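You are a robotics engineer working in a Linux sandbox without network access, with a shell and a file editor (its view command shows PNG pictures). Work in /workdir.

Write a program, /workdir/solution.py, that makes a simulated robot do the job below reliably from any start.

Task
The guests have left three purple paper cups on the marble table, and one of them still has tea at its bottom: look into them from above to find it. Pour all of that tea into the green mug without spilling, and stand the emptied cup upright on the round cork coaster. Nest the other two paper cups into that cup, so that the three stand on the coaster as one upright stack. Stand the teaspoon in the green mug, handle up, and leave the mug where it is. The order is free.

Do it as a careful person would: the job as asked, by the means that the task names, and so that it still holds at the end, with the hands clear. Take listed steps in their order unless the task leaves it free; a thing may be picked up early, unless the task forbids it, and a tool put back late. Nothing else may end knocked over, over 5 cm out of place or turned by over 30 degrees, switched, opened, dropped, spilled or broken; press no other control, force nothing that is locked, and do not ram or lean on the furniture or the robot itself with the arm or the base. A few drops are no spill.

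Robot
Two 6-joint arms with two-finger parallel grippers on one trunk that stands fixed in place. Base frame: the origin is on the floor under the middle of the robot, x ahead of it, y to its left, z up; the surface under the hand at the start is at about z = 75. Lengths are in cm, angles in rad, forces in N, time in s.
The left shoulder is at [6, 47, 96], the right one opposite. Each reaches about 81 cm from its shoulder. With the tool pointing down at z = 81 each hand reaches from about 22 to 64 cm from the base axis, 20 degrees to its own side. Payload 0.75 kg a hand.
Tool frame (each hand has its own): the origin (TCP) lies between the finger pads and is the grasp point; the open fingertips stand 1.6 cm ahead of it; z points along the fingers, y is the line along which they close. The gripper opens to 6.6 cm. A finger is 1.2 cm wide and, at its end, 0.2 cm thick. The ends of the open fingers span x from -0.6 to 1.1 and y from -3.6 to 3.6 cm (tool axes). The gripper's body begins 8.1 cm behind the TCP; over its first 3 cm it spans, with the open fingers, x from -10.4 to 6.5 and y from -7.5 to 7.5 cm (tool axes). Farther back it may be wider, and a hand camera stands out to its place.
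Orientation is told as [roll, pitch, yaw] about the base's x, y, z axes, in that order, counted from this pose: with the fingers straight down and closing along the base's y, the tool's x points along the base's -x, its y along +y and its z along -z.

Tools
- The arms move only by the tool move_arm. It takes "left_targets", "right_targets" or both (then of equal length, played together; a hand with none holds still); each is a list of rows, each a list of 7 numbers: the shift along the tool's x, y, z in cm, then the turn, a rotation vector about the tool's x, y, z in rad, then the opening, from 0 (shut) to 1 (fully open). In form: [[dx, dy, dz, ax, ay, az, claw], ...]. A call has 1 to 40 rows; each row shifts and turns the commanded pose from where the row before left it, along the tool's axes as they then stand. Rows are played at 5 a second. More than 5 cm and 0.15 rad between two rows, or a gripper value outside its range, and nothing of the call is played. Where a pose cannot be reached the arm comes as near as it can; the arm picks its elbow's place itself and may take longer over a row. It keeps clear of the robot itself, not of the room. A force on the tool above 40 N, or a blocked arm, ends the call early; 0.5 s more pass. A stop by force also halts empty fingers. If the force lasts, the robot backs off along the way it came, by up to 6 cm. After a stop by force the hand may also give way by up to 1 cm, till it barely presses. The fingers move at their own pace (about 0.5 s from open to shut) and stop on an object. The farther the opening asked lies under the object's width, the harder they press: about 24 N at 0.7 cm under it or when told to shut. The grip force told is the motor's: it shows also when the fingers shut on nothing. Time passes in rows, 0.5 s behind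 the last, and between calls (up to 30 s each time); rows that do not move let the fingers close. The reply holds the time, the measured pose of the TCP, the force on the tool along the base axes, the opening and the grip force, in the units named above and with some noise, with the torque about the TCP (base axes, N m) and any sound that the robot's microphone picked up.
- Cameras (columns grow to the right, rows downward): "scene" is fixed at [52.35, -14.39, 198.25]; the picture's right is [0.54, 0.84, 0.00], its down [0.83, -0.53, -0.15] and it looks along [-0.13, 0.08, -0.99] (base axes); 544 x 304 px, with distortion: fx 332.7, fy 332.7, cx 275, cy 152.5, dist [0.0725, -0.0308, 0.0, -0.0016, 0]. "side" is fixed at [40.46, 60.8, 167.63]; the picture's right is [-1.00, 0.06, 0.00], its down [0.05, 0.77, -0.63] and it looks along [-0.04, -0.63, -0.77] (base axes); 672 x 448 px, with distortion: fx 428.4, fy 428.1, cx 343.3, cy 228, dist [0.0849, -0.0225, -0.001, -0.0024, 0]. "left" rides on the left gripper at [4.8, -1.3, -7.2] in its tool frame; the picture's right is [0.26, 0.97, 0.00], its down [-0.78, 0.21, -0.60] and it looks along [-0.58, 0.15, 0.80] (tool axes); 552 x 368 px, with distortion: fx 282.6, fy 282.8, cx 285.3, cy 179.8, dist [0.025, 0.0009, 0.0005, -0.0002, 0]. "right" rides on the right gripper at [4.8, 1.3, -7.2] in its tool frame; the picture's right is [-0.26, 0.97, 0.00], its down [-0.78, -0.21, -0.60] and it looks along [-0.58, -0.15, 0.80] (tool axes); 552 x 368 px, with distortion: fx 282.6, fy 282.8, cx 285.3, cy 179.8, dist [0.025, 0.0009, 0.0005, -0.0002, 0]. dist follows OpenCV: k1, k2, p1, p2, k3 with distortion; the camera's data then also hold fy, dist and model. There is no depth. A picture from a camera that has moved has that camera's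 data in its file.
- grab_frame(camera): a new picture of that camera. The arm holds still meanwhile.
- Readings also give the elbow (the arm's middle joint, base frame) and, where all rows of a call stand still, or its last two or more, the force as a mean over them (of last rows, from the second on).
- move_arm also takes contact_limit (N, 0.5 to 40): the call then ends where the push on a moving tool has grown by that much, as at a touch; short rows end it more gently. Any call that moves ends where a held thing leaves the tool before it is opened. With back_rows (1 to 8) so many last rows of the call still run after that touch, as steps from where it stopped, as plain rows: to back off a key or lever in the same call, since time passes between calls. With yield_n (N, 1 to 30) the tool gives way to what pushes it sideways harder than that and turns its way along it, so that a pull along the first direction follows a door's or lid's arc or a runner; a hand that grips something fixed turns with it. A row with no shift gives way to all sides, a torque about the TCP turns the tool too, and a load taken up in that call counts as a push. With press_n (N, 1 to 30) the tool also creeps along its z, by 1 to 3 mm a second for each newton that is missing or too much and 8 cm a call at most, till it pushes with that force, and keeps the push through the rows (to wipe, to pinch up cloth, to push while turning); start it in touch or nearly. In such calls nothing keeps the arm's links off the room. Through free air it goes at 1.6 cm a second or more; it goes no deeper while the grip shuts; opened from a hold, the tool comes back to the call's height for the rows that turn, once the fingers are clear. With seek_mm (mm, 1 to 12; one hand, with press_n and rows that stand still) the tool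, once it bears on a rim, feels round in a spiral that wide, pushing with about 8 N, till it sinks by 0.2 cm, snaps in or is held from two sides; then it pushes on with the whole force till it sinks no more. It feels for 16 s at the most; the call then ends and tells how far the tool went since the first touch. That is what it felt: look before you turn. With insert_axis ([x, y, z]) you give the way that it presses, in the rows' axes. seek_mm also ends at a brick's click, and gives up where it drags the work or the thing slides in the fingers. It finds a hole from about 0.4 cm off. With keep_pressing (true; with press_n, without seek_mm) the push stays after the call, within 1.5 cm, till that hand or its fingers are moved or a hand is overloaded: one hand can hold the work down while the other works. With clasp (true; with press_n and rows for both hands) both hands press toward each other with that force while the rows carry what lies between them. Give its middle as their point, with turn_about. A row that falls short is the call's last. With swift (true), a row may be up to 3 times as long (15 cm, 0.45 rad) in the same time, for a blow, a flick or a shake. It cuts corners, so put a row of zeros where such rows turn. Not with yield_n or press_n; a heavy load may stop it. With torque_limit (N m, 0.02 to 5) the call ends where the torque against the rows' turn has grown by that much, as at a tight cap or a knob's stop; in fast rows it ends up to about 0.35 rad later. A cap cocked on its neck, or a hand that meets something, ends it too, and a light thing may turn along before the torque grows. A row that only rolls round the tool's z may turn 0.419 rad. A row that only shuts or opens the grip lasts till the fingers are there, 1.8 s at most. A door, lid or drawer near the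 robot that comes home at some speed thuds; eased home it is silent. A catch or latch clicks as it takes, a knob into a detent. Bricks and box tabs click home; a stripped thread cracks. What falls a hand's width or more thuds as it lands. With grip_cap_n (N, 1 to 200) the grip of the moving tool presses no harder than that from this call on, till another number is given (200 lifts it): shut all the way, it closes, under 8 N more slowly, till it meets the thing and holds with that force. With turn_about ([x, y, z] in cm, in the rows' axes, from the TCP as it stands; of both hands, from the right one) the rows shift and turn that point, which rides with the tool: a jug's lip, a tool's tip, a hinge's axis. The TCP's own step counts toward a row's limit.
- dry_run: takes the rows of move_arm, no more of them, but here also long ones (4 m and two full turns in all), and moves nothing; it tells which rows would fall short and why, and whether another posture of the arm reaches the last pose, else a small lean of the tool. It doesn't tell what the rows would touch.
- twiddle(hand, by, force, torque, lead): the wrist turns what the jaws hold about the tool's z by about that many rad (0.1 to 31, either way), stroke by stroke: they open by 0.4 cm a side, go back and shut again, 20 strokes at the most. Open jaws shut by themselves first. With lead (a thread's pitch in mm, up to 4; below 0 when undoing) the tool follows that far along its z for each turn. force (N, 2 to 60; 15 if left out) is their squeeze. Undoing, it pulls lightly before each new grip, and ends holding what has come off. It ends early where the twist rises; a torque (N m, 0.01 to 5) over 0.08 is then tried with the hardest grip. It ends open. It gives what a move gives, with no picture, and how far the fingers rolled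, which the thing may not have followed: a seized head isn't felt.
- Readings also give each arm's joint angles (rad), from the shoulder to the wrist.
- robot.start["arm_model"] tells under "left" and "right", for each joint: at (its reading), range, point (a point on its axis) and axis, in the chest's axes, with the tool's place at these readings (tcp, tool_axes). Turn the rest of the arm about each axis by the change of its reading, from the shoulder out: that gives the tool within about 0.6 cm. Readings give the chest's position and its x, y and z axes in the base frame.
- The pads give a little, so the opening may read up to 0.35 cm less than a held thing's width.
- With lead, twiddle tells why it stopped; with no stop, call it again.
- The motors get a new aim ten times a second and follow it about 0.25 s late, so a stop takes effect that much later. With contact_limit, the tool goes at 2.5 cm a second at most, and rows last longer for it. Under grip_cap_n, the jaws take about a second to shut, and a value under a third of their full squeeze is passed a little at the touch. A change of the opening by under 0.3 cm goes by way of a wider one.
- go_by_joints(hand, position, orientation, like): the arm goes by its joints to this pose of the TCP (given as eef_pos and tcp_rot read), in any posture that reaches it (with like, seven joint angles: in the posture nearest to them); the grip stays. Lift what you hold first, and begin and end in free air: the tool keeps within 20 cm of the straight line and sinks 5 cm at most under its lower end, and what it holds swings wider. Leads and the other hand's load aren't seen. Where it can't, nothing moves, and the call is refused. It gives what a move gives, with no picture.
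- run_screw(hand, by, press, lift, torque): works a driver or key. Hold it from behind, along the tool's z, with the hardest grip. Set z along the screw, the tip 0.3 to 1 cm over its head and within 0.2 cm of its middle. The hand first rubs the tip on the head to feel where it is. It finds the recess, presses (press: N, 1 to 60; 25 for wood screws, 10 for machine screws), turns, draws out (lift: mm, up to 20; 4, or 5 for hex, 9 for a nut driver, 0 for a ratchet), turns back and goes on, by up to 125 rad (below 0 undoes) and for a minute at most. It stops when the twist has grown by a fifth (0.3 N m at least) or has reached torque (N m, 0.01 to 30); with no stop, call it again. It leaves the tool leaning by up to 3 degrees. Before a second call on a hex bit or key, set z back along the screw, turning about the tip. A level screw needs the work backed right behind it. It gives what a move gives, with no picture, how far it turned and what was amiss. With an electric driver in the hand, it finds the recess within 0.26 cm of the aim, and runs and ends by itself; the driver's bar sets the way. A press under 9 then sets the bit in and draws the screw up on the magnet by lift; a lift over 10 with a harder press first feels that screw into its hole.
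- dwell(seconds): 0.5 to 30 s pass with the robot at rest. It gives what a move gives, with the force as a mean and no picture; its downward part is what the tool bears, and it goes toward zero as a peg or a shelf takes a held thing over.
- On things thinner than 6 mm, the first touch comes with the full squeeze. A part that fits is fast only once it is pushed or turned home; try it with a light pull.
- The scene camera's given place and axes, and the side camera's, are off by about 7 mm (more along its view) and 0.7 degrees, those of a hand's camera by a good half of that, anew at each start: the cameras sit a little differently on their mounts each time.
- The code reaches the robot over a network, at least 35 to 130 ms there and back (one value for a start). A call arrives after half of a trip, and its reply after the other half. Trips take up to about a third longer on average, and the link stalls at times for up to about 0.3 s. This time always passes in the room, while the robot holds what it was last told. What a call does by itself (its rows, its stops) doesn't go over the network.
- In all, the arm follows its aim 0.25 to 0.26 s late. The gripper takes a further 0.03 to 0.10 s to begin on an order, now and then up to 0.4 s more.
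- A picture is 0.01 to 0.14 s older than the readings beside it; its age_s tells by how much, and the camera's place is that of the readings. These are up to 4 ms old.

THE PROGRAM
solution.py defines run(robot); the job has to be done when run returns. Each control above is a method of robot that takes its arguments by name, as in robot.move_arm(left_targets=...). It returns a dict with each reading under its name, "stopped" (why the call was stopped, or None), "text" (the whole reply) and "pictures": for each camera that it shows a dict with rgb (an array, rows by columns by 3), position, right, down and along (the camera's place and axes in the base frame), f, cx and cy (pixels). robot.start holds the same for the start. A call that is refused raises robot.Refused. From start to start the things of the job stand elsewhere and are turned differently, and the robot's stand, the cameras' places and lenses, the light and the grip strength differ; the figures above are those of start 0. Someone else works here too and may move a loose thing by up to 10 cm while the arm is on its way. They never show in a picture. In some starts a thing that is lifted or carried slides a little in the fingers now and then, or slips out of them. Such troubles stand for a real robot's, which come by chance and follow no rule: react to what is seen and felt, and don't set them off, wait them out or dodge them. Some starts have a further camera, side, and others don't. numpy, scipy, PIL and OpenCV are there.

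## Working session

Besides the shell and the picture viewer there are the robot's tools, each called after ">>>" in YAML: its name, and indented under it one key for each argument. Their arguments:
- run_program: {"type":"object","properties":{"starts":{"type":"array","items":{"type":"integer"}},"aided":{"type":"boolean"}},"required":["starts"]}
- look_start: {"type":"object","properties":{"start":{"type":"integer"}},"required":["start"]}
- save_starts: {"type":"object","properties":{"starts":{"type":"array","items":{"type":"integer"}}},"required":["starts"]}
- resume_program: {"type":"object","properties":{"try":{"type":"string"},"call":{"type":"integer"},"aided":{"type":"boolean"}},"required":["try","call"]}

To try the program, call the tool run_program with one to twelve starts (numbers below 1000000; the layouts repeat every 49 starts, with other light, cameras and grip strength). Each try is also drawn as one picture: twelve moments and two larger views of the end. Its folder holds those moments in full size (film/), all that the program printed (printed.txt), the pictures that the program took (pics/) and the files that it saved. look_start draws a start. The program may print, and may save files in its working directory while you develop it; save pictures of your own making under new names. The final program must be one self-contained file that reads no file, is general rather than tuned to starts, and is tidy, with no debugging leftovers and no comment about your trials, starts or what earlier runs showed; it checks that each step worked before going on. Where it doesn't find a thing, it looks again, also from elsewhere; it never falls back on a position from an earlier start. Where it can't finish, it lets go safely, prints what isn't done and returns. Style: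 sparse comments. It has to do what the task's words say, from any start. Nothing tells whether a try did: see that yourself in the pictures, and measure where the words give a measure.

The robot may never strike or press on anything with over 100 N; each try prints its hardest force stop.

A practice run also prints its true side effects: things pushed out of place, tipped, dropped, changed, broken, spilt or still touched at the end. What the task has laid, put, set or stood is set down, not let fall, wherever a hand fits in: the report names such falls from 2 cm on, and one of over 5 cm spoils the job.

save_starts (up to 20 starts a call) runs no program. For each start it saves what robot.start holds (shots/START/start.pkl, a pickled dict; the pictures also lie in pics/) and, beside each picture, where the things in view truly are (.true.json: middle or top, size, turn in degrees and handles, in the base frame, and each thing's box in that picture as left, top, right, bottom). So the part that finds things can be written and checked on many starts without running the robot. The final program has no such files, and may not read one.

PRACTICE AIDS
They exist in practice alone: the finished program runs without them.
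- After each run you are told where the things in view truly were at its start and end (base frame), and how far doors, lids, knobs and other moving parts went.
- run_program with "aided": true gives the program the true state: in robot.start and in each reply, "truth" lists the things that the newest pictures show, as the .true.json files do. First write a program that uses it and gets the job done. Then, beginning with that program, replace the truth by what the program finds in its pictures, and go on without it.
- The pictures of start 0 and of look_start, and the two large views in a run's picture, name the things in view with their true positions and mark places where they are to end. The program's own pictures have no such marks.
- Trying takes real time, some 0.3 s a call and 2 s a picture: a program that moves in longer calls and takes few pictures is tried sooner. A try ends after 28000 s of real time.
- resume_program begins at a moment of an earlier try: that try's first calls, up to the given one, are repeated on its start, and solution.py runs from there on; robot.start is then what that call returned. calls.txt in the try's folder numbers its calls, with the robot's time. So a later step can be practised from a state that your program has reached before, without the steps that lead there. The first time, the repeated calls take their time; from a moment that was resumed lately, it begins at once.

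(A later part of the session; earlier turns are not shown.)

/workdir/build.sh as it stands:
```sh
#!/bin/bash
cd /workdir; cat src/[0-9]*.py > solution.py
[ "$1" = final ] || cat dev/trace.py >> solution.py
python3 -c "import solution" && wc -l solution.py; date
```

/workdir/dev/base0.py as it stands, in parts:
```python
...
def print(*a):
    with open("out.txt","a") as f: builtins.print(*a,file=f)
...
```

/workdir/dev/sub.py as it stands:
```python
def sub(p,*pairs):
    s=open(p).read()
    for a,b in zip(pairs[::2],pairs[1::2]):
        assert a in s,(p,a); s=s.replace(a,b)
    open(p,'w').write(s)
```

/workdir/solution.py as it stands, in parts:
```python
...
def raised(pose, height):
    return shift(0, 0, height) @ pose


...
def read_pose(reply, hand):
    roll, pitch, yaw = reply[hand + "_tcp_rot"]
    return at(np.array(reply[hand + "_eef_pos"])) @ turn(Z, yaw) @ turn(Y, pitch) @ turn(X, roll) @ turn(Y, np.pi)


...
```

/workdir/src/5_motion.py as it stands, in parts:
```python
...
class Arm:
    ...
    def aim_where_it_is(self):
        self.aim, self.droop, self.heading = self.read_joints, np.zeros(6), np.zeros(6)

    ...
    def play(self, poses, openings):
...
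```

```bash
cd /workdir && cat src/5_motion.py
```

```text
# ---------------------------------------------------------------- motion

Obstacle = namedtuple("Obstacle", "xy radius top")
HAND_BALLS = np.array([[x, y, -11.2, 3.3] for x in (-1.8, 3.3) for y in (-4.8, 0, 4.8)]
                      + [[-7.3, 0, -11.4, 3.6], [4.8, 0, -7.7, 2.6], [0, 0, -16, 3.8], [0, 0, -20, 4.0]])
FINGER_BALLS = np.array([[0.2, 0.1, 0.9, 0.8], [0, 0.6, -1.2, 1.3], [0, 1.2, -3.5, 2.0], [0, 1.6, -6, 2.8]])
FINGER_SHAPES = (np.vstack([grid([-0.9, 1.0], [-0.25, 0.5], [1.8]), grid([-1.9, 2.0], [-0.2, 2.3], [-3.5])]),
                 np.vstack([grid([-2.4, 1.9], [-0.2, 2.7], [-3.3]), grid([-2.4, 2.8], [-0.1, 2.6], [-4.6, -6.8])]))
JOINT_FRICTION = np.radians([0.08, 0.65, 0.28, 0.1, 0.15, 0.2])


def strain(q):
    """How awkward postures are: near a limit, singular or stretched; infinite where they cannot be taken."""
    room = np.minimum(q - JOINT_MIN, JOINT_MAX - q)
    cost = (np.maximum(1 - room / [0.3, 0.3, 0.5, 0.4, 0.4, 0.25], 0) ** 2).sum(-1)
    cost = cost + 4 * np.maximum(1.1 - q[..., 2], 0) ** 2
    camera_to_forearm = 11.5 * np.sin(q[..., 4]) - 9 * np.cos(q[..., 4]) * np.cos(q[..., 5])
    return np.where((room > 0).all(-1) & ((q[..., 4] < 1.6) | (camera_to_forearm > 8.6)), cost, np.inf)


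def path_strain(q):
    smooth = np.abs(np.diff(q, axis=-2)).max((-1, -2), initial=0) < 0.9
    return np.where(smooth, strain(q).max(-1), np.inf)


def arm_balls(hand, q, opening):
    """Centres and radii of balls that cover an arm; the first eight are the fingers."""
    upper, fore, tool = links(hand, q)
    finger = FINGER_BALLS + [0, opening / 2, 0, 0]
    parts = ((tool, np.vstack([finger, finger * [1, -1, 1, 1], HAND_BALLS])),
             (fore, grid([0], [0], [0, 6, 12, 18, 24], [4.0])), (upper, grid([0], [0], [-8, 0, 10, 20, 30], [5.0])))
    return (np.concatenate([apply(pose, balls[:, :3]) for pose, balls in parts], -2),
            np.concatenate([balls[:, 3] for _, balls in parts]))


def gap(points, obstacles):
    """Distance of points from the robot's platform and from upright cylinders."""
    def to_corner(sideways, upwards):
        return np.where(np.minimum(sideways, upwards) > 0, np.hypot(sideways, upwards), np.maximum(sideways, upwards))

    distance = to_corner(points[..., X] - PLATFORM_FRONT, points[..., Z] - PLATFORM_TOP)
    for xy, radius, top in obstacles:
        sideways = np.hypot(points[..., X] - xy[X], points[..., Y] - xy[Y]) - radius
        distance = np.minimum(distance, to_corner(sideways, points[..., Z] - top))
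    return distance


def polyline(corners, steps):
    """Points along (..., corner, axis), `steps` for each leg."""
    share = np.arange(steps)[:, None] / steps
    legs = corners[..., :-1, None, :] + share * np.diff(corners, axis=-2)[..., None, :]
    return np.concatenate([legs.reshape(corners.shape[:-2] + (-1, corners.shape[-1])), corners[..., -1:, :]], -2)


class Arm:
    """Moves one arm along paths of true joint angles, making up for its sag and friction."""

    def __init__(self, robot, readings, survey, hand):
        self.robot, self.readings, self.survey, self.hand = robot, readings, survey, hand
        self.commanded = read_pose(readings, hand)
        self.asked_opening = self.opening
        self.load = None
        self.aim_where_it_is()

    def aim_where_it_is(self):
        self.aim, self.droop, self.heading = self.read_joints, np.zeros(6), np.zeros(6)

    @property
    def read_joints(self):
        return joints_for(self.hand, read_pose(self.readings, self.hand))

    @property
    def joints(self):
        q = self.read_joints
        return q + self.survey.joint_offsets(self.hand, q)

    @property
    def pose(self):
        return tool_pose(self.hand, self.joints)

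    @property
    def aimed_pose(self):
        return tool_pose(self.hand, self.aim + self.survey.joint_offsets(self.hand, self.aim))

    @property
    def opening(self):
        return self.readings[self.hand + "_opening"]

    @property
    def grip_force(self):
        return self.readings[self.hand + "_gripper_force"]

    @property
    def upward_push(self):
        return self.readings[self.hand + "_ft_force"][Z]

    def play(self, poses, openings):
        steps = inverse(np.concatenate([self.commanded[None], poses[:-1]])) @ poses
        claws = np.clip(np.broadcast_to(openings, len(poses)) / FULL_OPENING, 0, 1)
        rows = {self.hand + "_targets": np.c_[origin(steps), rotation_vector(steps), claws].tolist()}
        try:
            self.readings.update(self.robot.move_arm(**rows))
        except self.robot.Refused as refusal:
            raise Setback(f"a move was refused: {refusal}")
        self.commanded, self.asked_opening = poses[-1], claws[-1] * FULL_OPENING
        reached = read_pose(self.readings, self.hand)
        miss = inverse(self.commanded) @ reached
        short = "out of reach" in self.readings["text"] or length(origin(miss)) > 6 or length(rotation_vector(miss)) > 0.2
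        if self.readings["stopped"] or short:
            self.commanded, self.aim, self.droop = reached, self.read_joints, self.droop / 2
            raise Setback(f"the {self.hand} arm stopped early: {self.readings['stopped'] or 'it fell short'}")

    def follow(self, path, speed=18.0, spin=0.6, opening=None):
        """Go along a path from the last aim on, easing in and out; speeds are in cm/s and rad/s."""
        if path is None:
            raise Setback(f"the {self.hand} arm finds no clear way")
        path = np.vstack([self.aim, path - self.survey.joint_offsets(self.hand, path)])
        poses = tool_pose(self.hand, path)
        steps = inverse(poses[:-1]) @ poses[1:]
        seconds = np.max([length(origin(steps)) / speed, length(rotation_vector(steps)) / spin,
                          np.abs(np.diff(path, axis=0)).max(1) / np.clip(path[1:, 2] - 0.5, 0.2, 0.9)], 0)
        clock = np.r_[0, np.cumsum(5 * seconds + 1e-6)]
        calls = int(np.ceil(clock[-1] / 36))
        rows = int(np.ceil(clock[-1] / calls)) + 2
        pace = np.minimum(np.minimum(np.arange(rows), np.arange(rows)[::-1]) + 1, 3)
        for call in range(calls):
            times = (call + np.cumsum(pace) / pace.sum()) * clock[-1] / calls
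            commands = []
            for q in np.array([np.interp(times, clock, joint) for joint in path.T]).T:
                self.heading = np.clip(self.heading + (q - self.aim) / 0.002, -1, 1)
                self.aim = q
                commands.append(q - self.droop + JOINT_FRICTION * self.heading)
            self.play(tool_pose(self.hand, np.array(commands)), self.asked_opening if opening is None else opening)

    def settle(self, goal, within=0.2, point=(0, 0, 0), corrections=6):
        """Correct the aim till a point that rides with the tool is where the goal has it, or the tool is borne up."""
        probes = np.array([point, (0, 0, 0)], float)
        for _ in range(corrections):
            misses = apply(self.pose, probes) - apply(goal, probes)
            if length(misses).max() < within or (self.upward_push > 13 and misses[0, Z] > 0):
                return
            self.droop = np.clip(self.droop + self.read_joints - self.aim, -0.06, 0.06)
            self.aim = self.read_joints
            self.follow(joints_for(self.hand, goal)[None], speed=4)

    def move_straight(self, goal, speed=6.0, spin=0.4, opening=None):
        path = joints_for(self.hand, glide(self.aimed_pose, goal))
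        if np.abs(np.diff(path, axis=0)).max() > 0.9 or (path < JOINT_MIN - 0.15).any() or (path > JOINT_MAX + 0.12).any():
            raise Setback(f"the {self.hand} arm cannot go straight to its goal")
        self.follow(path[1:], speed, spin, opening)

    def rise(self, height):
        """Go straight up, if the arm can."""
        goal = raised(self.pose, height)
        with suppress(Setback):
            self.move_straight(goal, 3)
            self.settle(goal, 1.2)

    def feel_down(self, height):
        """Sink in small steps till the tool is borne up at about this height, then stop pressing."""
        while self.pose[Z, 3] > height - 0.8:
            z, push = self.pose[Z, 3], self.upward_push
            self.move_straight(raised(self.aimed_pose, -0.2), 2)
            if z - self.pose[Z, 3] < 0.1 and self.upward_push > max(push + 2, 9 if z < height + 0.8 else 20):
                break
        self.aim_where_it_is()
        self.play(raised(read_pose(self.readings, self.hand), [0.05]), self.asked_opening)

    def move_fingers(self, *openings):
        self.play(np.tile(self.commanded, (len(openings), 1, 1)), openings)

    def open(self, opening):
        self.move_fingers(*np.linspace(self.opening, opening, 8)[1:], opening, opening)

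    def shut(self):
        """The last step is a long one, since a small step onto a thing leaves the grip weak."""
        self.move_fingers(*np.linspace(self.opening, 1.4, 5)[1:], 1.4, 0.0, 0.0, 0.0)
        if self.grip_force < 10:
            raise Setback(f"the {self.hand} hand's grip is too weak")


class Planner:
    """Finds paths on which one arm and its load keep clear of the obstacles and of the other arm."""

    def __init__(self, hand, load, opening, other, obstacles):
        self.hand, self.load, self.opening, self.obstacles = hand, load, opening, obstacles
        centres, radii = arm_balls(other.hand, other.joints, other.opening)
        self.other_centres, self.other_radii = centres[::2], radii[::2] + 3
        self.random = np.random.default_rng(0)

    def clearance(self, q):
        """The least gap in each posture."""
        centres, radii = arm_balls(self.hand, q, self.opening)
        least = (np.minimum(gap(centres, self.obstacles), centres[..., Z] - TABLE + 1.5) - radii)[..., :-5].min(-1)
        to_other = length(centres[..., ::2, None, :] - self.other_centres) - self.other_radii - radii[::2, None]
        to_own_base = length(centres[..., :18, :2] - shoulder(self.hand)[:2]) - radii[:18] - 9
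        least = np.min([least, to_other.min((-1, -2)), to_own_base.min(-1)], 0)
        if self.load is not None:
            points = apply(tool_pose(self.hand, q), self.load)
            least = np.minimum(least, np.minimum(gap(points, self.obstacles), points[..., Z] - TABLE + 1.5).min(-1))
        return least

    def cost(self, q, need=0.8):
        """Cost of paths shaped (path, step, joint); infinite where one is blocked or out of reach."""
        cost = path_strain(q)
        good = np.isfinite(cost)
        if good.any():
            room = self.clearance(q[good]).min(-1)
            cost[good] += np.where(room > need, np.maximum(1 - room / 4, 0) ** 2 * 2, np.inf)
        return cost

    def detours(self, start, goal, count, spread, lift):
        """Paths of three legs that stray more and more from the straight one."""
        offsets = (self.random.normal(size=(count, 2, len(start))) * spread + lift) * np.linspace(0, 1.5, count)[:, None, None]
        shares = np.sort(np.clip(self.random.uniform(-0.3, 1.3, (count, 2, 1)), 0, 1), axis=1)
        corners = np.zeros((count, 4, 1)) + [start, start, start, goal]
        corners[:, 1:3] += shares * (goal - start) + offsets
        return polyline(corners, 18)

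    def first_clear(self, paths, effort):
        """The path of least effort that keeps its distance, except close to its ends; None if there is none."""
        ends = np.minimum(self.clearance(paths[0, [0, -1]]), 3.5) - 0.4
        steps = length(np.diff(origin(tool_pose(self.hand, paths)), axis=1)) + 5 * length(np.diff(paths, axis=1))
        gone = np.c_[np.zeros(len(paths)), np.cumsum(steps, 1)]
        need = np.minimum(np.minimum(ends[0] + 0.15 * gone, ends[1] + 0.15 * (gone[:, -1:] - gone)), 2.6)
        order = cheapest(effort)
        for batch in np.array_split(order, len(order) // 20 + 1):
            clear = batch[(self.clearance(paths[batch]) > need[batch]).all(1)] if len(batch) else batch
            if len(clear):
                return paths[clear[0], 1:]
        return None

    def free_path(self, start, goal):
        """A path between postures."""
        paths = self.detours(start, goal, 400, [0.3, 0.3, 0.3, 0.4, 0.3, 0.3], [0, -0.4, -0.1, 0, 0, 0])
        inside = np.isfinite(strain(paths)) | (np.abs(paths - start).max(-1) < 0.3)
        effort = length(np.diff(paths, axis=1) * [2, 2, 2, 1, 1, 0.5]).sum(1)
        if self.load is not None:
            effort += length(np.diff(origin(tool_pose(self.hand, paths)), axis=1)).sum(1) / 4
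        return self.first_clear(paths, np.where(inside.all(1), effort, np.inf))

    def steady_path(self, start, goal):
        """A path between tool poses on which the load tilts no more than at the path's ends."""
        wrist = shift(0, 0, -WRIST_TO_TCP)
        start, goal = start @ wrist, goal @ wrist
        change = at(-origin(goal)) @ goal @ inverse(start) @ at(origin(start))
        yaw = heading_of(change)
        tilt = np.r_[0, 0, 0, rotation_vector(turn(Z, -yaw) @ change)]
        states = self.detours(np.r_[origin(start), 0, 0], np.r_[origin(goal), 1, 1], 900, [8, 8, 7, 0.3, 0.4], [0, 0, 7, 0, 0])
        yaws = np.where(np.arange(900) % 3, yaw, yaw - np.sign(yaw) * 2 * np.pi)[:, None] * states[..., 3]
        poses = (at(states[..., :3]) @ turn(Z, yaws) @ nudge(tilt * np.clip(states[..., 4:], 0, 1))
                 @ at(-origin(start)) @ start @ inverse(wrist))
        paths = joints_for(self.hand, poses)
        travel = length(np.diff(origin(poses), axis=1)) + 5 * np.abs(np.diff(yaws))
        sideways = length(np.diff(origin(poses)[..., :2], axis=1))
        height = np.maximum(poses[:, 1:, Z, 3] - poses[:, :1, Z, 3], 0) + 10 * length(tilt) * states[:, 1:, 4]
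        eased = np.where(np.abs(paths - paths[:, :1]) < 0.05, np.clip(paths, JOINT_MIN + 0.01, JOINT_MAX - 0.01), paths)
        return self.first_clear(paths, (travel + 0.04 * sideways * height).sum(1) / 20 + path_strain(eased))
```

```bash
cd /workdir && for d in runs/0*; do if [ -f $d/out.txt ]; then n=$(grep -c '!! move_arm' $d/out.txt); if [ "$n" != "0" ]; then echo "$d $n: $(grep -B1 '!! move_arm' $d/out.txt | cut -c1-130 | tr '\n' '|' | cut -c1-300)"; fi; fi; done | tail -25; ls runs | wc -l; grep -h feel_down runs/04[0-4]*/out.txt | awk '{print $5,$7,$9,$11,$12,$13}' | head -40
```

```text
runs/008_start3 1: 158   280   settle right [-0.05 -0.22 0.04] -> [0.04 -0.10 0.00] 1 q [0.7 0.3 2.4 -1.0 0.6 2.3] F [-1 -0 5]|162   284   !! move_arm stopped in row 3 (right hand): the force on the tool passed its limit at 40 N (the readings are from after|
runs/009_start2 35: 171   330     feel_down want 76.71 at 77.02 aimed 76.50 F [-7 -1 27]|172   331     !! move_arm stopped in row 2 (right hand): the force on the tool passed its limit at 40 N (the readings are from aft|--|172   331   > take_stock|173   333    !! move_arm None ['stops so far: 1, the hardest at 40 N']|1
runs/009_start4 1: 181   335     > bring |183   338      !! move_arm stopped in row 11 (right hand): the held thing left the tool; the commanded pose is now the measured on|
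runs/009_start7 51: 215   383     feel_down want 76.65 at 76.92 aimed 76.65 F [4 -0 22]|216   384     !! move_arm stopped in row 2 (right hand): the force on the tool passed its limit at 40 N (the readings are from aft|--|216   384   > take_stock|217   386    !! move_arm None ['stops so far: 1, the hardest at 40 N']|21
runs/010_start17 2: 184   358     spoon grip 0.64 26.5 believed [41.5 -40.1 75.8] tilt -1 ('true', '[41.4 -40.5 75.7]', 176.0, 3, [74.9, 76.5])|185   361     !! move_arm stopped in row 8 (right hand): the held thing left the tool; the commanded pose is now the measured one |--|222   429      sight scene coaster False [
runs/015_start62 2:  39    86     sight right cup True [42.9 7.7 75.0] err [-0.54 0.20] sur 0.2 seen 0.46 sup 0.95 | 43    93     !! move_arm stopped in row 3 (right hand): the force on the tool passed its limit at 40 N (the readings are from aft|--| 48    97     sight scene coaster True [44.8 21.8 75.0] err [-0.58 0.2
runs/044_start154 1: 202   375     feel_down want 76.65 at 76.89 aimed 76.90 F [-7 -6 14]|203   376     !! move_arm stopped in row 6 (right hand): the force on the tool passed its limit at 40 N (the readings are from aft|
124
76.71 76.84 76.83 [-2 -4 7]
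76.71 76.73 76.73 [-4 0 4]
76.71 76.83 76.84 [-1 2 -4]
76.68 76.82 76.83 [-6 1 6]
76.71 76.96 76.95 [-6 -0 1]
76.71 77.05 77.05 [2 -2 3]
76.65 76.89 76.90 [-7 -6 14]
76.65 76.88 76.85 [-2 2 -2]
76.71 76.81 76.80 [8 1 0]
76.65 76.64 76.63 [-1 -2 3]
76.68 76.85 76.75 [-17 -1 4]
76.65 76.87 76.87 [3 -2 -4]
76.70 76.96 76.92 [-24 2 7]
76.71 77.01 77.01 [-0 2 1]
```

```bash
cd /workdir && python3 - <<'E'
import sys
sys.path.insert(0,'dev')
from sub import sub
sub('src/5_motion.py',
'''        self.aim_where_it_is()
        self.play(raised(read_pose(self.readings, self.hand), [0.05]), self.asked_opening)
''',
'''        self.aim_where_it_is()
        for pose in raised(read_pose(self.readings, self.hand), [0.05, 0.12, 0.2]):
            self.play(pose[None], self.asked_opening)
            if self.upward_push < 10:
                break
''')
E
./build.sh final && wc -l solution.py && python3 -m pyflakes solution.py 2>&1 | head; python3 -c "import solution; print('ok')"; grep -n "trace\|truth\|open(" solution.py | head
```

```text
1747 solution.py
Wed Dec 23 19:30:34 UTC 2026
1747 solution.py
python3.13: No module named pyflakes
ok
317:def trace_line(view, line, reach):
340:        miss, motion, strength, scale, shown = map(np.concatenate, zip(*(trace_line(view, line, reach) for line in lines)))
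865:    def open(self, opening):
1384:        self.arm.open(3.2)
1563:        arm.open(SPOON_OPENING)
1699:                arm.open(max(arm.opening, 3.2))
```

```bash
cd /workdir && cat src/9_job.py src/7_cups.py
```

```text
# ---------------------------------------------------------------- the job

MOST_STEPS, MOST_SETBACKS, ON_COASTER = 45, 8, 1.9


class Job:
    def __init__(self, robot):
        self.scene = Scene(robot)
        self.cups, self.spoon = CupHandler(self.scene), SpoonHandler(self.scene)
        self.uncalibrated = list(self.scene.arms)
        self.tea_cup = None

    def calibrate(self):
        self.scene.calibrate(self.uncalibrated[0])
        self.scene.park(self.uncalibrated.pop(0))

    def find_tea(self):
        for cup in self.scene.cups:
            self.scene.inspect(cup)
        with_tea = [cup for cup in self.scene.cups if cup.has_tea]
        if len(with_tea) != 1:
            raise Setback(f"{len(with_tea)} cups seem to hold tea")
        self.tea_cup = with_tea[0]

    def pour(self):
        scene, cups, mug = self.scene, self.cups, self.scene.mug
        route = cups.fetch(self.tea_cup, pouring_into(mug))
        for step, spin in enumerate(POUR[:, 3]):
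            cups.move_to(at(mug.foot) @ route[step], 4.0, spin, 0.7 if step else 0.35)
            cups.check_grip()
            if step == 1 and scene.confirm(mug, cups.arm) > 1.0:
                raise Setback("the mug has been moved")
        scene.readings.update(scene.robot.dwell(seconds=4))
        self.tea_cup.has_tea, self.tea_cup.wet_side = None, unit(cups.pose[Z, :3] * [-1, -1, 0])
        cups.back_off()

    def stand_on_coaster(self):
        cup, coaster = self.tea_cup, self.scene.coaster
        route = self.cups.fetch(cup, standing_on(coaster, cup.stacked + COASTER_HEIGHT))
        self.cups.set_down(at(coaster.foot) @ route[-1])
        self.scene.look_again()

    def on_coaster(self):
        cup, coaster, things = self.tea_cup, self.scene.coaster, self.scene.things
        return cup in things and coaster in things and length((cup.foot - coaster.foot)[:2]) < ON_COASTER

    def check_pour(self):
        self.scene.inspect(self.scene.mug)
        self.scene.inspect(self.tea_cup)

    def nest_one(self):
        """The cup's foot slides down the wet side, to wipe off drops that would jam between the walls."""
        scene, cups, stack = self.scene, self.cups, self.tea_cup
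        cup = cups.cup or min((cup for cup in scene.cups if cup is not stack), key=lambda cup: length(cup.foot - stack.foot))
        route = cups.fetch(cup, lowering_onto(stack, CUP_HEIGHT + 2, CUP_HEIGHT + 1, 14, 10, 6, 2.5))
        cups.move_to(at(stack.foot) @ route[1])
        cups.check_grip()
        if scene.confirm(stack, cups.arm) > 0.7:
            raise Setback("the stack has been moved")
        for pose in route[2:-1]:
            cups.move_to(at(stack.foot + stack.wet_side * CUP_TAPER * (pose[Z, 3] - NESTED_HEIGHT)) @ pose)
        fingertips = apply(inverse(cups.grip), grid([-0.6, 1.1], [0], [FINGERTIP]))
        height = max(CUP_HEIGHT - fingertips[:, Z].min() + 0.75, 2.2)
        cups.move_to(at(stack.foot + height * UP) @ turn(Z, heading_of(route[0])), 2.0, within=0.3, corrections=2)
        cups.release(scene.lost)

    def find_lost(self):
        """A missing cup is in the stack if that has grown; else it is searched for like the other things."""
        scene, stack = self.scene, self.tea_cup
        cups = [thing for thing in scene.lost if thing.kind == "cup"]
        if cups and stack in scene.things:
            base = TABLE + COASTER_HEIGHT * self.on_coaster()
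            stack.stands_at(np.r_[stack.foot[:2], base + stack.stacked + 1.0], 1.5, 1.5)
            scene.inspect(stack)
            if stack.foot[Z] - base > stack.stacked + 0.7:
                stack.count, stack.stacked, stack.wet_side = stack.count + 1, stack.foot[Z] - base, cups[-1].wet_side
                scene.lost.remove(cups[-1])
        if scene.lost:
            scene.find_lost()

    def next_cup_step(self):
        cup, held = self.tea_cup, self.cups.cup
        if self.scene.lost:
            return self.find_lost
        if self.uncalibrated:
            return self.calibrate
        if cup is None:
            return self.find_tea
        if cup.has_tea:
            return self.pour
        if held in (cup, None) and not self.on_coaster():
            return self.stand_on_coaster
        if cup.has_tea is None:
            return self.check_pour
        return self.nest_one if cup.count < 3 else None

    def check_mug(self):
        """Look for the spoon in the tea, if need be from several sides, as a reflection may hide it."""
        scene, mug = self.scene, self.scene.mug
        mug.has_spoon = any(shows_handle_in_tea(scene.inspect(mug), mug.foot) and mug.has_tea for _ in range(3))

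    def next_spoon_step(self):
        mug = self.scene.mug
        if mug.has_spoon or mug.has_tea is False:
            return None
        if mug in self.scene.lost:
            return self.find_lost
        return self.check_mug if None in (mug.has_tea, mug.has_spoon) else self.spoon.stand_in_mug

    def take_stock(self):
        """Get the arms clear, see what they still hold and look at the table anew."""
        if self.cups.cup:
            self.cups.recover()
        if self.spoon.arm:
            self.spoon.recover()
        for arm in self.scene.arms:
            if arm.load is None and arm.pose[Z, 3] < TABLE + 22:
                arm.open(max(arm.opening, 3.2))
                arm.rise(6.0)
            self.scene.park(arm)
        if self.scene.things:
            self.scene.look_again()

    def let_go(self):
        with suppress(Setback):
            self.take_stock()
        with suppress(Setback):
            if self.cups.cup:
                self.cups.put_aside(self.cups.arm)
            if self.spoon.arm:
                self.spoon.put(self.spoon.aside(self.spoon.arm))
            self.take_stock()

    def work_through(self, next_step, step=None):
        """Take step after step till none is left; after too many setbacks, put down what is held."""
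        setbacks = 0
        for _ in range(MOST_STEPS):
            step = step or next_step()
            if step is None:
                return
            try:
                step()
                step = None
            except Setback as setback:
                print("Setback:", setback)
                step, setbacks = self.take_stock, setbacks + 1
                if setbacks > MOST_SETBACKS:
                    break
        self.let_go()

    def not_done(self):
        cup, mug = self.tea_cup, self.scene.mug
        parts = {"pouring the tea into the mug": cup and cup.has_tea is False and mug.has_tea,
                 "standing the emptied cup on the coaster": self.on_coaster(),
                 "nesting the other two cups": cup and cup.count == 3 and cup.stacked < 2 * NESTED_HEIGHT + 2.2,
                 "standing the teaspoon in the mug": mug.has_spoon}
        return [part for part, done in parts.items() if not done]


def run(robot):
    job = Job(robot)
    job.work_through(job.next_cup_step, job.take_stock)
    job.work_through(job.next_spoon_step)
    if not job.not_done():
        job.work_through(job.next_cup_step, job.take_stock)
    print("Not done: " + "; ".join(job.not_done()) if job.not_done() else "All done.")
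# ---------------------------------------------------------------- handling cups

Goal = namedtuple("Goal", "thing routes penalty")
CUP_OPENING, CUP_LEANS, CARRY_HEIGHT = 4.0, (0.0, 0.2, 0.4, 0.55), 2.8
# Tilt of the cup in degrees, how far its lip then is short of the mug's middle and above the mug's rim,
# and how fast it tilts to get there.
POUR = np.array([[50, 1.8, 5.1, 0.2], [58, 1.2, 4.0, 0.1], [66, 1.0, 3.1, 0.05], [73, 1.0, 2.6, 0.04],
                 [80, 0.9, 2.2, 0.04], [88, 0.7, 2.2, 0.05], [101, 0.5, 2.3, 0.1]])


def pouring_into(mug):
    """Cup poses about the mug, shaped (route, step), for all headings and for several places on the cup's rim."""
    heading, lip = grid(around(24), span(1.0, 0.45)).T
    tilt, back, height, _ = POUR.T
    poses = shift(-back, 0, MUG_HEIGHT + height) @ turn(Y, np.radians(tilt)) @ shift(-RINGS["cup"].radius, 0, -CUP_HEIGHT)
    return Goal(mug, turn(Z, heading)[:, None] @ poses @ turn(Z, lip)[:, None], 0.8 * lip ** 2)


def lowering_onto(thing, *heights):
    return Goal(thing, turn(Z, around(24))[:, None] @ shift(0, 0, heights), 0.0)


def standing_on(thing, height):
    """The middle step is where the hand rises to after letting go."""
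    return lowering_onto(thing, height + CARRY_HEIGHT, height + 5.5, height)


def spread_over(goal, places, arm):
    """The goal with its routes at all these places; those to which an arm has to stretch cost more."""
    stretch = np.maximum(length((places - shoulder(arm.hand))[:, :2]) - 55, 0)
    routes = at(places - goal.thing.foot)[:, None, None] @ goal.routes
    return Goal(goal.thing, routes.reshape(-1, *goal.routes.shape[1:]), np.repeat(stretch / 3, len(goal.routes)))


class CupHandler:
    """Pinches cups by their wall, one at a time, carries them and sets them down."""

    def __init__(self, scene):
        self.scene = scene
        self.cup = self.arm = self.grip = None
        self.way_back = []

    @property
    def pose(self):
        return self.arm.pose @ self.grip

    def route_costs(self, arm, cup, grip, goal):
        """The first posture and the cost of each of a goal's routes."""
        postures = joints_for(arm.hand, at(goal.thing.foot) @ goal.routes @ inverse(grip))
        ignoring = [cup] + [goal.thing] * (goal.thing.kind == "cup")
        cost = self.scene.planner(arm, 0.0, apply(grip, cup.points), ignoring).cost(postures)
        return postures[:, 0], cost + goal.penalty + 1.5 * np.abs(np.diff(postures[..., 3], axis=1)).max(1)

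    def plan_carry(self, arm, cup, grip, start, goal):
        """One of the goal's routes and a path to its beginning, or None."""
        postures, cost = self.route_costs(arm, cup, grip, goal)
        planner = self.scene.planner(arm, 0.0, apply(grip, cup.points), [cup])
        for route in goal.routes[cheapest(cost + 0.3 * length(postures - joints_for(arm.hand, start)), 3)]:
            path = planner.steady_path(start, at(goal.thing.foot) @ route[0] @ inverse(grip))
            if path is not None:
                return route, path
        return None

    def plan_grasp(self, cup, goal):
        """The arm, grip and tool pose that suit both the cup's place and its goal, or None."""
        grasps, costs = [], []
        for arm, lean in product(self.scene.arms, CUP_LEANS):
            grip = cup_grip(arm.hand, lean, cup.stacked + (1.3 if cup.has_tea else 0.5))
            poses = at(cup.foot) @ turn(Z, around(24)) @ inverse(grip)
            postures = joints_for(arm.hand, np.stack([raised(poses, 4.5), poses], 1))
            cost = self.scene.planner(arm, CUP_OPENING, ignoring=[cup]).cost(postures)
            if np.isfinite(cost).any():
                next_postures, next_cost = self.route_costs(arm, cup, grip, goal)
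                costs += list(cost + 2.5 * lean ** 2 + (next_cost + 0.3 * length(postures[:, 1:] - next_postures)).min(1))
                grasps += [(arm, grip, pose) for pose in poses]
        for arm, grip, pose in (grasps[i] for i in cheapest(np.array(costs), 8)):
            if self.plan_carry(arm, cup, grip, raised(pose, CARRY_HEIGHT), goal):
                return arm, grip, pose
        return None

    def see_cup(self):
        lowest = find_held_cup(self.scene.look(self.arm.hand), self.arm.pose, self.grip @ shift(0, 0, -self.cup.stacked))
        if lowest is None:
            raise Setback("the cup is not in the fingers")
        return lowest @ shift(0, 0, self.cup.stacked)

    def check_grip(self):
        grip = self.see_cup()
        if apart(grip, self.grip, self.cup.points) < 0.9:
            grip = midway(grip, self.grip)
        self.grip, self.arm.load = grip, apply(grip, self.cup.points)

    def pick(self, cup, goal):
        """Pinch a cup and lift it; False if no arm can take it from there to its goal."""
        scene = self.scene
        for _ in range(5):
            plan = self.plan_grasp(cup, goal)
            if plan is None:
                return False
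            arm, grip, pose = plan
            from_cup, hover = at(-cup.foot) @ pose, cup.ring[Z] + 3.8 - pose[Z, 3]
            scene.park(scene.other(arm), goal.thing.ring)
            scene.travel(arm, joints_for(arm.hand, raised(pose, hover)), CUP_OPENING)
            arm.settle(raised(pose, hover), 0.4)
            if scene.confirm(cup, arm) > 1.0:
                continue
            pose = at(cup.foot) @ from_cup
            arm.move_straight(pose, 4)
            arm.settle(pose)
            if scene.confirm(cup, arm) < 0.5:
                break
            arm.move_straight(raised(pose, hover), 4)
        else:
            raise Setback("the cup does not stay where it is seen")
        arm.shut()
        scene.things.remove(cup)
        self.cup, self.arm, self.grip, arm.load = cup, arm, grip, apply(grip, cup.points)
        cup.wet_side = self.pose[:3, :3].T @ cup.wet_side
        arm.move_straight(raised(pose, CARRY_HEIGHT), 3)
        arm.settle(raised(pose, CARRY_HEIGHT), 0.6)
        self.check_grip()
        if self.pose[Z, 3] < cup.foot[Z] + 0.8:
            self.set_down(at(cup.foot) @ turn(Z, heading_of(self.pose)))
            raise Setback("the cup slides out of the fingers")
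        return True

    def bring(self, goal):
        """Carry the cup to the beginning of one of a goal's routes and give that route; None if out of reach."""
        for _ in range(5):
            self.scene.refresh()
            plan = self.plan_carry(self.arm, self.cup, self.grip, self.arm.pose, goal)
            if plan is None:
                return None
            route, path = plan
            self.way_back = []
            self.arm.follow(path, 10.0, 0.3 if self.cup.has_tea else 0.45)
            self.check_grip()
            if goal.thing is self.cup or self.scene.confirm(goal.thing, self.arm) < 0.7:
                return route
        raise Setback(f"the {goal.thing.kind} does not stay where it is seen")

    def aside(self, cup, arm):
        """The goal of standing a cup on a free place of the table, where an arm reaches it with ease."""
        return spread_over(standing_on(cup, cup.stacked), self.scene.free_places(4.0, cup), arm)

    def fetch(self, cup, goal):
        """Bring a cup to a goal, passing it from arm to arm by way of the table if need be."""
        taker = self.scene.arms_by_distance(goal.thing.foot)[0]
        for _ in range(3):
            if self.cup is None and not (self.pick(cup, goal) or self.pick(cup, self.aside(cup, taker))):
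                raise Setback("a cup is out of reach")
            route = self.bring(goal)
            if route is not None:
                return route
            self.put_aside(taker)
        raise Setback(f"no arm can take the cup to the {goal.thing.kind}")

    def move_to(self, pose, speed=4.0, spin=0.4, within=0.2, corrections=6):
        pose = pose @ inverse(self.grip)
        self.way_back.insert(0, self.arm.joints)
        self.arm.move_straight(pose, speed, spin)
        self.arm.settle(pose, within, origin(self.grip), corrections)

    def back_off(self):
        way, self.way_back = self.way_back, []
        if way:
            self.arm.follow(np.array(way), 6.0, 0.3)

    def release(self, whereabouts):
        """Let go and rise; the cup joins the scene's known things or its lost ones."""
        rim = self.pose[Z, 3] + CUP_HEIGHT
        self.cup.wet_side = self.pose[:3, :3] @ self.cup.wet_side
        whereabouts.append(self.cup)
        self.cup, self.arm.load, self.way_back = None, None, []
        self.arm.open(3.2)
        self.arm.rise(rim + 4.5 - self.arm.pose[Z, 3])

    def set_down(self, pose):
        cup = self.cup
        self.move_to(raised(pose, 1.0), within=0.3)
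        self.check_grip()
        self.move_to(raised(pose, -0.1), 1.5, within=0.35, corrections=1)
        cup.stands_at(origin(pose), 0.5, 0.1)
        self.release(self.scene.things)
        self.scene.confirm(cup, self.arm)
        self.scene.park(self.arm)

    def put_aside(self, taker):
        route = self.bring(self.aside(self.cup, taker))
        if route is None:
            raise Setback("no free place for the cup is within reach")
        self.set_down(at(self.cup.foot) @ route[-1])

    def recover(self):
        """Go back the way the cup came; it is lost if it does not show in the fingers at any of three heights."""
        self.back_off()
        for height in (max(TABLE + self.cup.stacked + CARRY_HEIGHT - self.pose[Z, 3], 0.5), 2.5, 2.5):
            self.arm.rise(height)
            with suppress(Setback):
                return self.check_grip()
        self.release(self.scene.lost)
```

>>> run_program:
  starts: [20,21,22,23,24,25,26,27,28,29,30,31]
  aided: false

```text
start 20: the program ran to its end; ended at 417 s after 234 calls; force stops 0; side effects: none; picture: runs/045_start20/film.png
truly, at the start (base frame, cm): used paper cup middle [35.3, 20.1, 82.7], turned -2.0 degrees; mug middle [30.3, -3.5, 79.7], turned -88.0 degrees; coaster top [35.3, 39.1, 75.6], turned -88.0 degrees; used paper cup middle [53.6, 31.1, 82.7], turned -37.0 degrees; used paper cup middle [39.5, 57.4, 82.7], turned 70.0 degrees; cup far top [53.6, 31.1, 75.9], turned -37.0 degrees; teaspoon middle [31.0, -20.5, 75.7], turned -176.0 degrees; mug green top [30.2, -1.7, 75.7], turned -88.0 degrees; coaster middle [35.3, 39.1, 75.3], turned -88.0 degrees
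truly, at the end (base frame, cm): used paper cup middle [35.3, 39.1, 83.3], turned 27.0 degrees; mug middle [30.3, -3.5, 79.7], turned -88.0 degrees; coaster top [35.3, 39.1, 75.6], turned -88.0 degrees; used paper cup middle [35.3, 39.1, 84.7], turned 45.0 degrees; cup near top [35.3, 39.1, 76.5], turned 27.0 degrees; used paper cup middle [35.3, 39.1, 86.0], turned -27.0 degrees; cup right top [35.3, 39.1, 77.8], turned 45.0 degrees; teaspoon middle [28.9, 0.3, 82.2], turned -54.0 degrees; mug green top [30.2, -1.7, 75.7], turned -88.0 degrees; coaster middle [35.3, 39.1, 75.3], turned -88.0 degrees
All done.

start 21: the program ran to its end; ended at 480 s after 259 calls; force stops 0; side effects: none; picture: runs/045_start21/film.png
truly, at the start (base frame, cm): used paper cup middle [30.7, 1.0, 82.7], turned -61.0 degrees; mug middle [34.9, -24.8, 79.7], turned 133.0 degrees; coaster top [34.0, 20.9, 75.6], turned -159.0 degrees; used paper cup middle [48.9, 14.8, 82.7], turned 15.0 degrees; cup near top [30.7, 1.0, 75.9], turned -61.0 degrees; used paper cup middle [35.6, 39.8, 82.7], turned -35.0 degrees; cup far top [48.9, 14.8, 75.9], turned 15.0 degrees; teaspoon middle [30.5, -41.7, 75.7], turned -90.0 degrees; mug green top [36.1, -26.1, 75.7], turned 133.0 degrees; coaster middle [34.0, 20.9, 75.3], turned -159.0 degrees
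truly, at the end (base frame, cm): used paper cup middle [33.5, 20.5, 83.3], turned -47.0 degrees; mug middle [34.9, -24.8, 79.7], turned 133.0 degrees; coaster top [34.0, 20.9, 75.6], turned -159.0 degrees; used paper cup middle [33.5, 20.5, 85.1], turned 2.0 degrees; cup near top [33.5, 20.5, 76.5], turned -47.0 degrees; used paper cup middle [33.5, 20.5, 86.9], turned -79.0 degrees; cup far top [33.5, 20.5, 78.2], turned 2.0 degrees; teaspoon middle [34.9, -24.2, 82.1], turned -64.0 degrees; mug green top [36.1, -26.1, 75.7], turned 133.0 degrees
All done.

start 22: the program ran to its end; ended at 384 s after 207 calls; force stops 0; side effects: none; picture: runs/045_start22/film.png
truly, at the start (base frame, cm): used paper cup middle [30.1, 13.5, 82.7], turned -6.0 degrees; mug middle [37.2, -7.0, 79.7], turned 122.0 degrees; coaster top [30.7, 34.4, 75.6], turned -172.0 degrees; used paper cup middle [55.2, 26.1, 82.7], turned -140.0 degrees; used paper cup middle [43.4, 51.0, 82.7], turned 147.0 degrees; teaspoon middle [38.0, -42.8, 75.7], turned 130.0 degrees; mug green top [38.1, -8.5, 75.7], turned 122.0 degrees; coaster middle [30.7, 34.4, 75.3], turned -172.0 degrees
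truly, at the end (base frame, cm): used paper cup middle [30.5, 34.4, 83.3], turned 67.0 degrees; mug middle [37.2, -7.0, 79.7], turned 122.0 degrees; coaster top [30.7, 34.4, 75.6], turned -172.0 degrees; used paper cup middle [30.5, 34.4, 84.7], turned 121.0 degrees; cup near top [30.5, 34.4, 76.5], turned 67.0 degrees; used paper cup middle [30.5, 34.4, 86.0], turned -131.0 degrees; cup right top [30.5, 34.4, 77.8], turned 121.0 degrees; teaspoon middle [40.6, -9.2, 82.3], turned 170.0 degrees; mug green top [38.1, -8.5, 75.7], turned 122.0 degrees; coaster middle [30.7, 34.4, 75.3], turned -172.0 degrees
All done.

start 23: the program ran to its end; ended at 406 s after 206 calls; force stops 0; side effects: none; picture: runs/045_start23/film.png
truly, at the start (base frame, cm): used paper cup middle [34.6, 20.4, 82.7], turned -44.0 degrees; mug middle [34.6, 5.3, 79.7], turned 43.0 degrees; coaster top [32.6, 39.3, 75.6], turned -84.0 degrees; used paper cup middle [48.9, 35.6, 82.7], turned -103.0 degrees; cup near top [34.6, 20.4, 75.9], turned -44.0 degrees; used paper cup middle [38.7, 56.2, 82.7], turned 43.0 degrees; cup far top [48.9, 35.6, 75.9], turned -103.0 degrees; teaspoon middle [47.8, -34.4, 75.7], turned -87.0 degrees; mug green top [33.3, 4.1, 75.7], turned 43.0 degrees; coaster middle [32.6, 39.3, 75.3], turned -84.0 degrees
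truly, at the end (base frame, cm): used paper cup middle [32.6, 39.2, 83.3], turned 3.0 degrees; mug middle [34.6, 5.3, 79.7], turned 43.0 degrees; coaster top [32.6, 39.3, 75.6], turned -84.0 degrees; used paper cup middle [32.6, 39.2, 84.7], turned -86.0 degrees; cup near top [32.6, 39.2, 76.5], turned 3.0 degrees; used paper cup middle [32.6, 39.2, 86.4], turned 34.0 degrees; cup far top [32.6, 39.2, 77.8], turned -86.0 degrees; teaspoon middle [31.9, 6.3, 82.3], turned -63.0 degrees; mug green top [33.3, 4.1, 75.7], turned 43.0 degrees; coaster middle [32.6, 39.3, 75.3], turned -84.0 degrees
All done.

start 24: the program ran to its end; ended at 388 s after 211 calls; force stops 0; side effects: none; picture: runs/045_start24/film.png
truly, at the start (base frame, cm): used paper cup middle [37.0, 15.3, 82.7], turned -90.0 degrees; mug middle [33.8, 2.7, 79.7], turned 31.0 degrees; coaster top [33.9, 32.1, 75.6], turned 28.0 degrees; used paper cup middle [58.5, 31.6, 82.7], turned -103.0 degrees; used paper cup middle [43.9, 48.6, 82.7], turned 155.0 degrees; cup far top [58.5, 31.6, 75.9], turned -103.0 degrees; teaspoon middle [34.1, -31.5, 75.7], turned -48.0 degrees; mug green top [32.3, 1.8, 75.7], turned 31.0 degrees; coaster middle [33.9, 32.1, 75.3], turned 28.0 degrees
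truly, at the end (base frame, cm): used paper cup middle [33.8, 32.1, 83.3], turned -58.0 degrees; mug middle [33.8, 2.7, 79.7], turned 31.0 degrees; coaster top [34.0, 32.1, 75.6], turned 28.0 degrees; used paper cup middle [33.8, 32.1, 84.7], turned 122.0 degrees; cup near top [33.8, 32.1, 76.5], turned -58.0 degrees; used paper cup middle [33.8, 32.1, 86.4], turned -107.0 degrees; cup right top [33.8, 32.1, 77.8], turned 122.0 degrees; teaspoon middle [31.7, 3.9, 82.1], turned -76.0 degrees; mug green top [32.3, 1.8, 75.7], turned 31.0 degrees; coaster middle [34.0, 32.1, 75.3], turned 28.0 degrees
All done.

start 25: the program ran to its end; ended at 373 s after 200 calls; force stops 0; side effects: none; picture: runs/045_start25/film.png
truly, at the start (base frame, cm): used paper cup middle [40.4, 23.8, 82.7], turned 39.0 degrees; mug middle [47.6, 6.8, 79.7], turned 75.0 degrees; coaster top [33.9, 39.4, 75.6], turned -112.0 degrees; used paper cup middle [59.2, 33.8, 82.7], turned 21.0 degrees; used paper cup middle [47.6, 56.5, 82.7], turned -88.0 degrees; cup far top [59.2, 33.8, 75.9], turned 21.0 degrees; teaspoon middle [34.5, -47.5, 75.7], turned 105.0 degrees; mug green top [47.1, 5.1, 75.7], turned 75.0 degrees; coaster middle [33.9, 39.4, 75.3], turned -112.0 degrees
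truly, at the end (base frame, cm): used paper cup middle [33.9, 39.5, 83.3], turned 68.0 degrees; mug middle [47.6, 6.8, 79.7], turned 75.0 degrees; coaster top [33.9, 39.4, 75.6], turned -112.0 degrees; used paper cup middle [33.8, 39.5, 85.1], turned -117.0 degrees; cup near top [33.9, 39.5, 76.5], turned 68.0 degrees; used paper cup middle [33.9, 39.5, 86.9], turned 36.0 degrees; cup right top [33.8, 39.5, 78.2], turned -117.0 degrees; teaspoon middle [49.6, 5.6, 82.3], turned -169.0 degrees; mug green top [47.1, 5.1, 75.7], turned 75.0 degrees; coaster middle [33.9, 39.4, 75.3], turned -112.0 degrees
All done.

start 26: the program ran to its end; ended at 391 s after 194 calls; force stops 0; side effects: none; picture: runs/045_start26/film.png
truly, at the start (base frame, cm): used paper cup middle [33.0, 24.7, 82.7], turned 58.0 degrees; mug middle [43.3, 6.9, 79.7], turned -84.0 degrees; coaster top [31.4, 39.5, 75.6], turned -70.0 degrees; used paper cup middle [51.6, 35.0, 82.7], turned -168.0 degrees; cup near top [33.0, 24.7, 75.9], turned 58.0 degrees; used paper cup middle [36.8, 54.9, 82.7], turned -13.0 degrees; cup far top [51.6, 35.0, 75.9], turned -168.0 degrees; teaspoon middle [42.2, -36.1, 75.7], turned 167.0 degrees; mug green top [43.1, 8.7, 75.7], turned -84.0 degrees; coaster middle [31.4, 39.5, 75.3], turned -70.0 degrees
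truly, at the end (base frame, cm): used paper cup middle [31.5, 39.6, 83.3], turned 89.0 degrees; mug middle [43.3, 6.9, 79.7], turned -84.0 degrees; coaster top [31.4, 39.5, 75.6], turned -70.0 degrees; used paper cup middle [31.5, 39.6, 84.7], turned -37.0 degrees; cup near top [31.5, 39.6, 76.5], turned 89.0 degrees; used paper cup middle [31.5, 39.6, 86.3], turned -166.0 degrees; cup right top [31.5, 39.6, 77.8], turned -37.0 degrees; teaspoon middle [43.4, 11.2, 82.3], turned -97.0 degrees; mug green top [43.1, 8.7, 75.7], turned -84.0 degrees; coaster middle [31.4, 39.5, 75.3], turned -70.0 degrees
All done.

start 27: the program ran to its end; ended at 406 s after 219 calls; force stops 0; side effects: none; picture: runs/045_start27/film.png
truly, at the start (base frame, cm): used paper cup middle [31.0, 9.5, 82.7], turned 68.0 degrees; mug middle [45.6, -4.4, 79.7], turned -42.0 degrees; coaster top [28.3, 25.6, 75.6], turned -64.0 degrees; used paper cup middle [52.0, 11.4, 82.7], turned 104.0 degrees; used paper cup middle [42.9, 36.9, 82.7], turned -57.0 degrees; cup far top [52.0, 11.4, 75.9], turned 104.0 degrees; teaspoon middle [39.0, -41.1, 75.7], turned 25.0 degrees; mug green top [44.3, -3.2, 75.7], turned -42.0 degrees; coaster middle [28.3, 25.6, 75.3], turned -64.0 degrees
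truly, at the end (base frame, cm): used paper cup middle [28.8, 26.0, 83.3], turned 79.0 degrees; mug middle [45.6, -4.4, 79.7], turned -42.0 degrees; coaster top [28.3, 25.6, 75.6], turned -64.0 degrees; used paper cup middle [28.8, 26.0, 84.7], turned -83.0 degrees; cup near top [28.8, 26.0, 76.5], turned 79.0 degrees; used paper cup middle [28.8, 26.0, 86.4], turned 91.0 degrees; cup right top [28.8, 26.0, 77.8], turned -83.0 degrees; teaspoon middle [46.5, -2.7, 82.1], turned -169.0 degrees; mug green top [44.3, -3.2, 75.7], turned -42.0 degrees
All done.

start 28: the program ran to its end; ended at 405 s after 218 calls; force stops 0; side effects: none; picture: runs/045_start28/film.png
truly, at the start (base frame, cm): used paper cup middle [37.9, 7.5, 82.7], turned -8.0 degrees; mug middle [49.2, -17.4, 79.7], turned 176.0 degrees; coaster top [37.7, 20.6, 75.6], turned -112.0 degrees; used paper cup middle [65.3, 10.2, 82.7], turned -143.0 degrees; used paper cup middle [54.6, 35.5, 82.7], turned -161.0 degrees; cup far top [65.3, 10.2, 75.9], turned -143.0 degrees; teaspoon middle [46.9, -43.9, 75.7], turned 153.0 degrees; mug green top [51.0, -17.5, 75.7], turned 176.0 degrees; coaster middle [37.7, 20.6, 75.3], turned -112.0 degrees
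truly, at the end (base frame, cm): used paper cup middle [37.7, 20.2, 83.3], turned -3.0 degrees; mug middle [49.2, -17.4, 79.7], turned 176.0 degrees; coaster top [37.7, 20.6, 75.6], turned -112.0 degrees; used paper cup middle [37.7, 20.2, 85.1], turned 170.0 degrees; cup near top [37.7, 20.2, 76.5], turned -3.0 degrees; used paper cup middle [37.7, 20.2, 86.5], turned -173.0 degrees; cup right top [37.6, 20.2, 78.3], turned 170.0 degrees; teaspoon middle [53.2, -18.8, 82.3], turned 144.0 degrees; mug green top [51.0, -17.5, 75.7], turned 176.0 degrees
All done.

start 29: the program ran to its end; ended at 368 s after 199 calls; force stops 0; side effects: none; picture: runs/045_start29/film.png
truly, at the start (base frame, cm): used paper cup middle [37.6, 8.0, 82.7], turned 52.0 degrees; mug middle [32.4, -8.3, 79.7], turned 65.0 degrees; coaster top [37.0, 22.2, 75.6], turned -102.0 degrees; used paper cup middle [58.6, 22.4, 82.7], turned 123.0 degrees; used paper cup middle [42.6, 41.7, 82.7], turned -49.0 degrees; cup far top [58.6, 22.4, 75.9], turned 123.0 degrees; teaspoon middle [49.6, -43.3, 75.7], turned 90.0 degrees; mug green top [31.7, -9.9, 75.7], turned 65.0 degrees; coaster middle [37.0, 22.2, 75.3], turned -102.0 degrees
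truly, at the end (base frame, cm): used paper cup middle [36.8, 22.3, 83.3], turned 84.0 degrees; mug middle [32.4, -8.3, 79.7], turned 65.0 degrees; coaster top [37.0, 22.2, 75.6], turned -102.0 degrees; used paper cup middle [36.8, 22.3, 84.7], turned -96.0 degrees; cup near top [36.8, 22.3, 76.5], turned 84.0 degrees; used paper cup middle [36.8, 22.3, 86.0], turned 102.0 degrees; cup right top [36.8, 22.3, 77.8], turned -96.0 degrees; teaspoon middle [30.5, -7.6, 82.3], turned -53.0 degrees; mug green top [31.7, -9.9, 75.7], turned 65.0 degrees
All done.

start 30: the program ran to its end; ended at 393 s after 221 calls; force stops 0; side effects: none; picture: runs/045_start30/film.png
truly, at the start (base frame, cm): used paper cup middle [37.5, 7.3, 82.7], turned -89.0 degrees; mug middle [53.7, -8.8, 79.7], turned -16.0 degrees; coaster top [37.1, 24.2, 75.6], turned 157.0 degrees; used paper cup middle [58.2, 27.7, 82.7], turned 48.0 degrees; used paper cup middle [42.4, 46.4, 82.7], turned 60.0 degrees; cup far top [58.2, 27.7, 75.9], turned 48.0 degrees; teaspoon middle [50.8, -34.6, 75.7], turned 82.0 degrees; mug green top [52.0, -8.3, 75.7], turned -16.0 degrees; coaster middle [37.1, 24.2, 75.3], turned 157.0 degrees
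truly, at the end (base frame, cm): used paper cup middle [36.6, 24.2, 83.3], turned -75.0 degrees; mug middle [53.7, -8.8, 79.7], turned -16.0 degrees; coaster top [37.1, 24.2, 75.6], turned 157.0 degrees; used paper cup middle [36.6, 24.2, 84.7], turned 33.0 degrees; cup near top [36.6, 24.2, 76.5], turned -75.0 degrees; used paper cup middle [36.6, 24.2, 86.0], turned 15.0 degrees; cup far top [36.6, 24.2, 77.8], turned 33.0 degrees; teaspoon middle [54.4, -9.1, 82.3], turned 171.0 degrees; mug green top [52.0, -8.3, 75.7], turned -16.0 degrees
All done.

start 31: the program ran to its end; ended at 385 s after 201 calls; force stops 0; side effects: none; picture: runs/045_start31/film.png
truly, at the start (base frame, cm): used paper cup middle [27.5, 16.9, 82.7], turned -46.0 degrees; mug middle [38.5, -2.9, 79.7], turned -55.0 degrees; coaster top [28.8, 31.7, 75.6], turned 167.0 degrees; used paper cup middle [48.9, 23.1, 82.7], turned 55.0 degrees; used paper cup middle [30.0, 49.0, 82.7], turned -49.0 degrees; cup far top [48.9, 23.1, 75.9], turned 55.0 degrees; teaspoon middle [32.8, -35.1, 75.7], turned -70.0 degrees; mug green top [37.5, -1.4, 75.7], turned -55.0 degrees; coaster middle [28.8, 31.7, 75.3], turned 167.0 degrees
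truly, at the end (base frame, cm): used paper cup middle [28.7, 31.1, 83.3], turned -15.0 degrees; mug middle [38.5, -2.9, 79.7], turned -55.0 degrees; coaster top [28.8, 31.7, 75.6], turned 167.0 degrees; used paper cup middle [28.7, 31.1, 84.7], turned -69.0 degrees; cup near top [28.7, 31.1, 76.5], turned -15.0 degrees; used paper cup middle [28.7, 31.1, 86.1], turned 56.0 degrees; cup right top [28.7, 31.1, 77.8], turned -69.0 degrees; teaspoon middle [36.7, 0.9, 82.3], turned -69.0 degrees; mug green top [37.5, -1.4, 75.7], turned -55.0 degrees; coaster middle [28.8, 31.7, 75.3], turned 167.0 degrees
All done.
```

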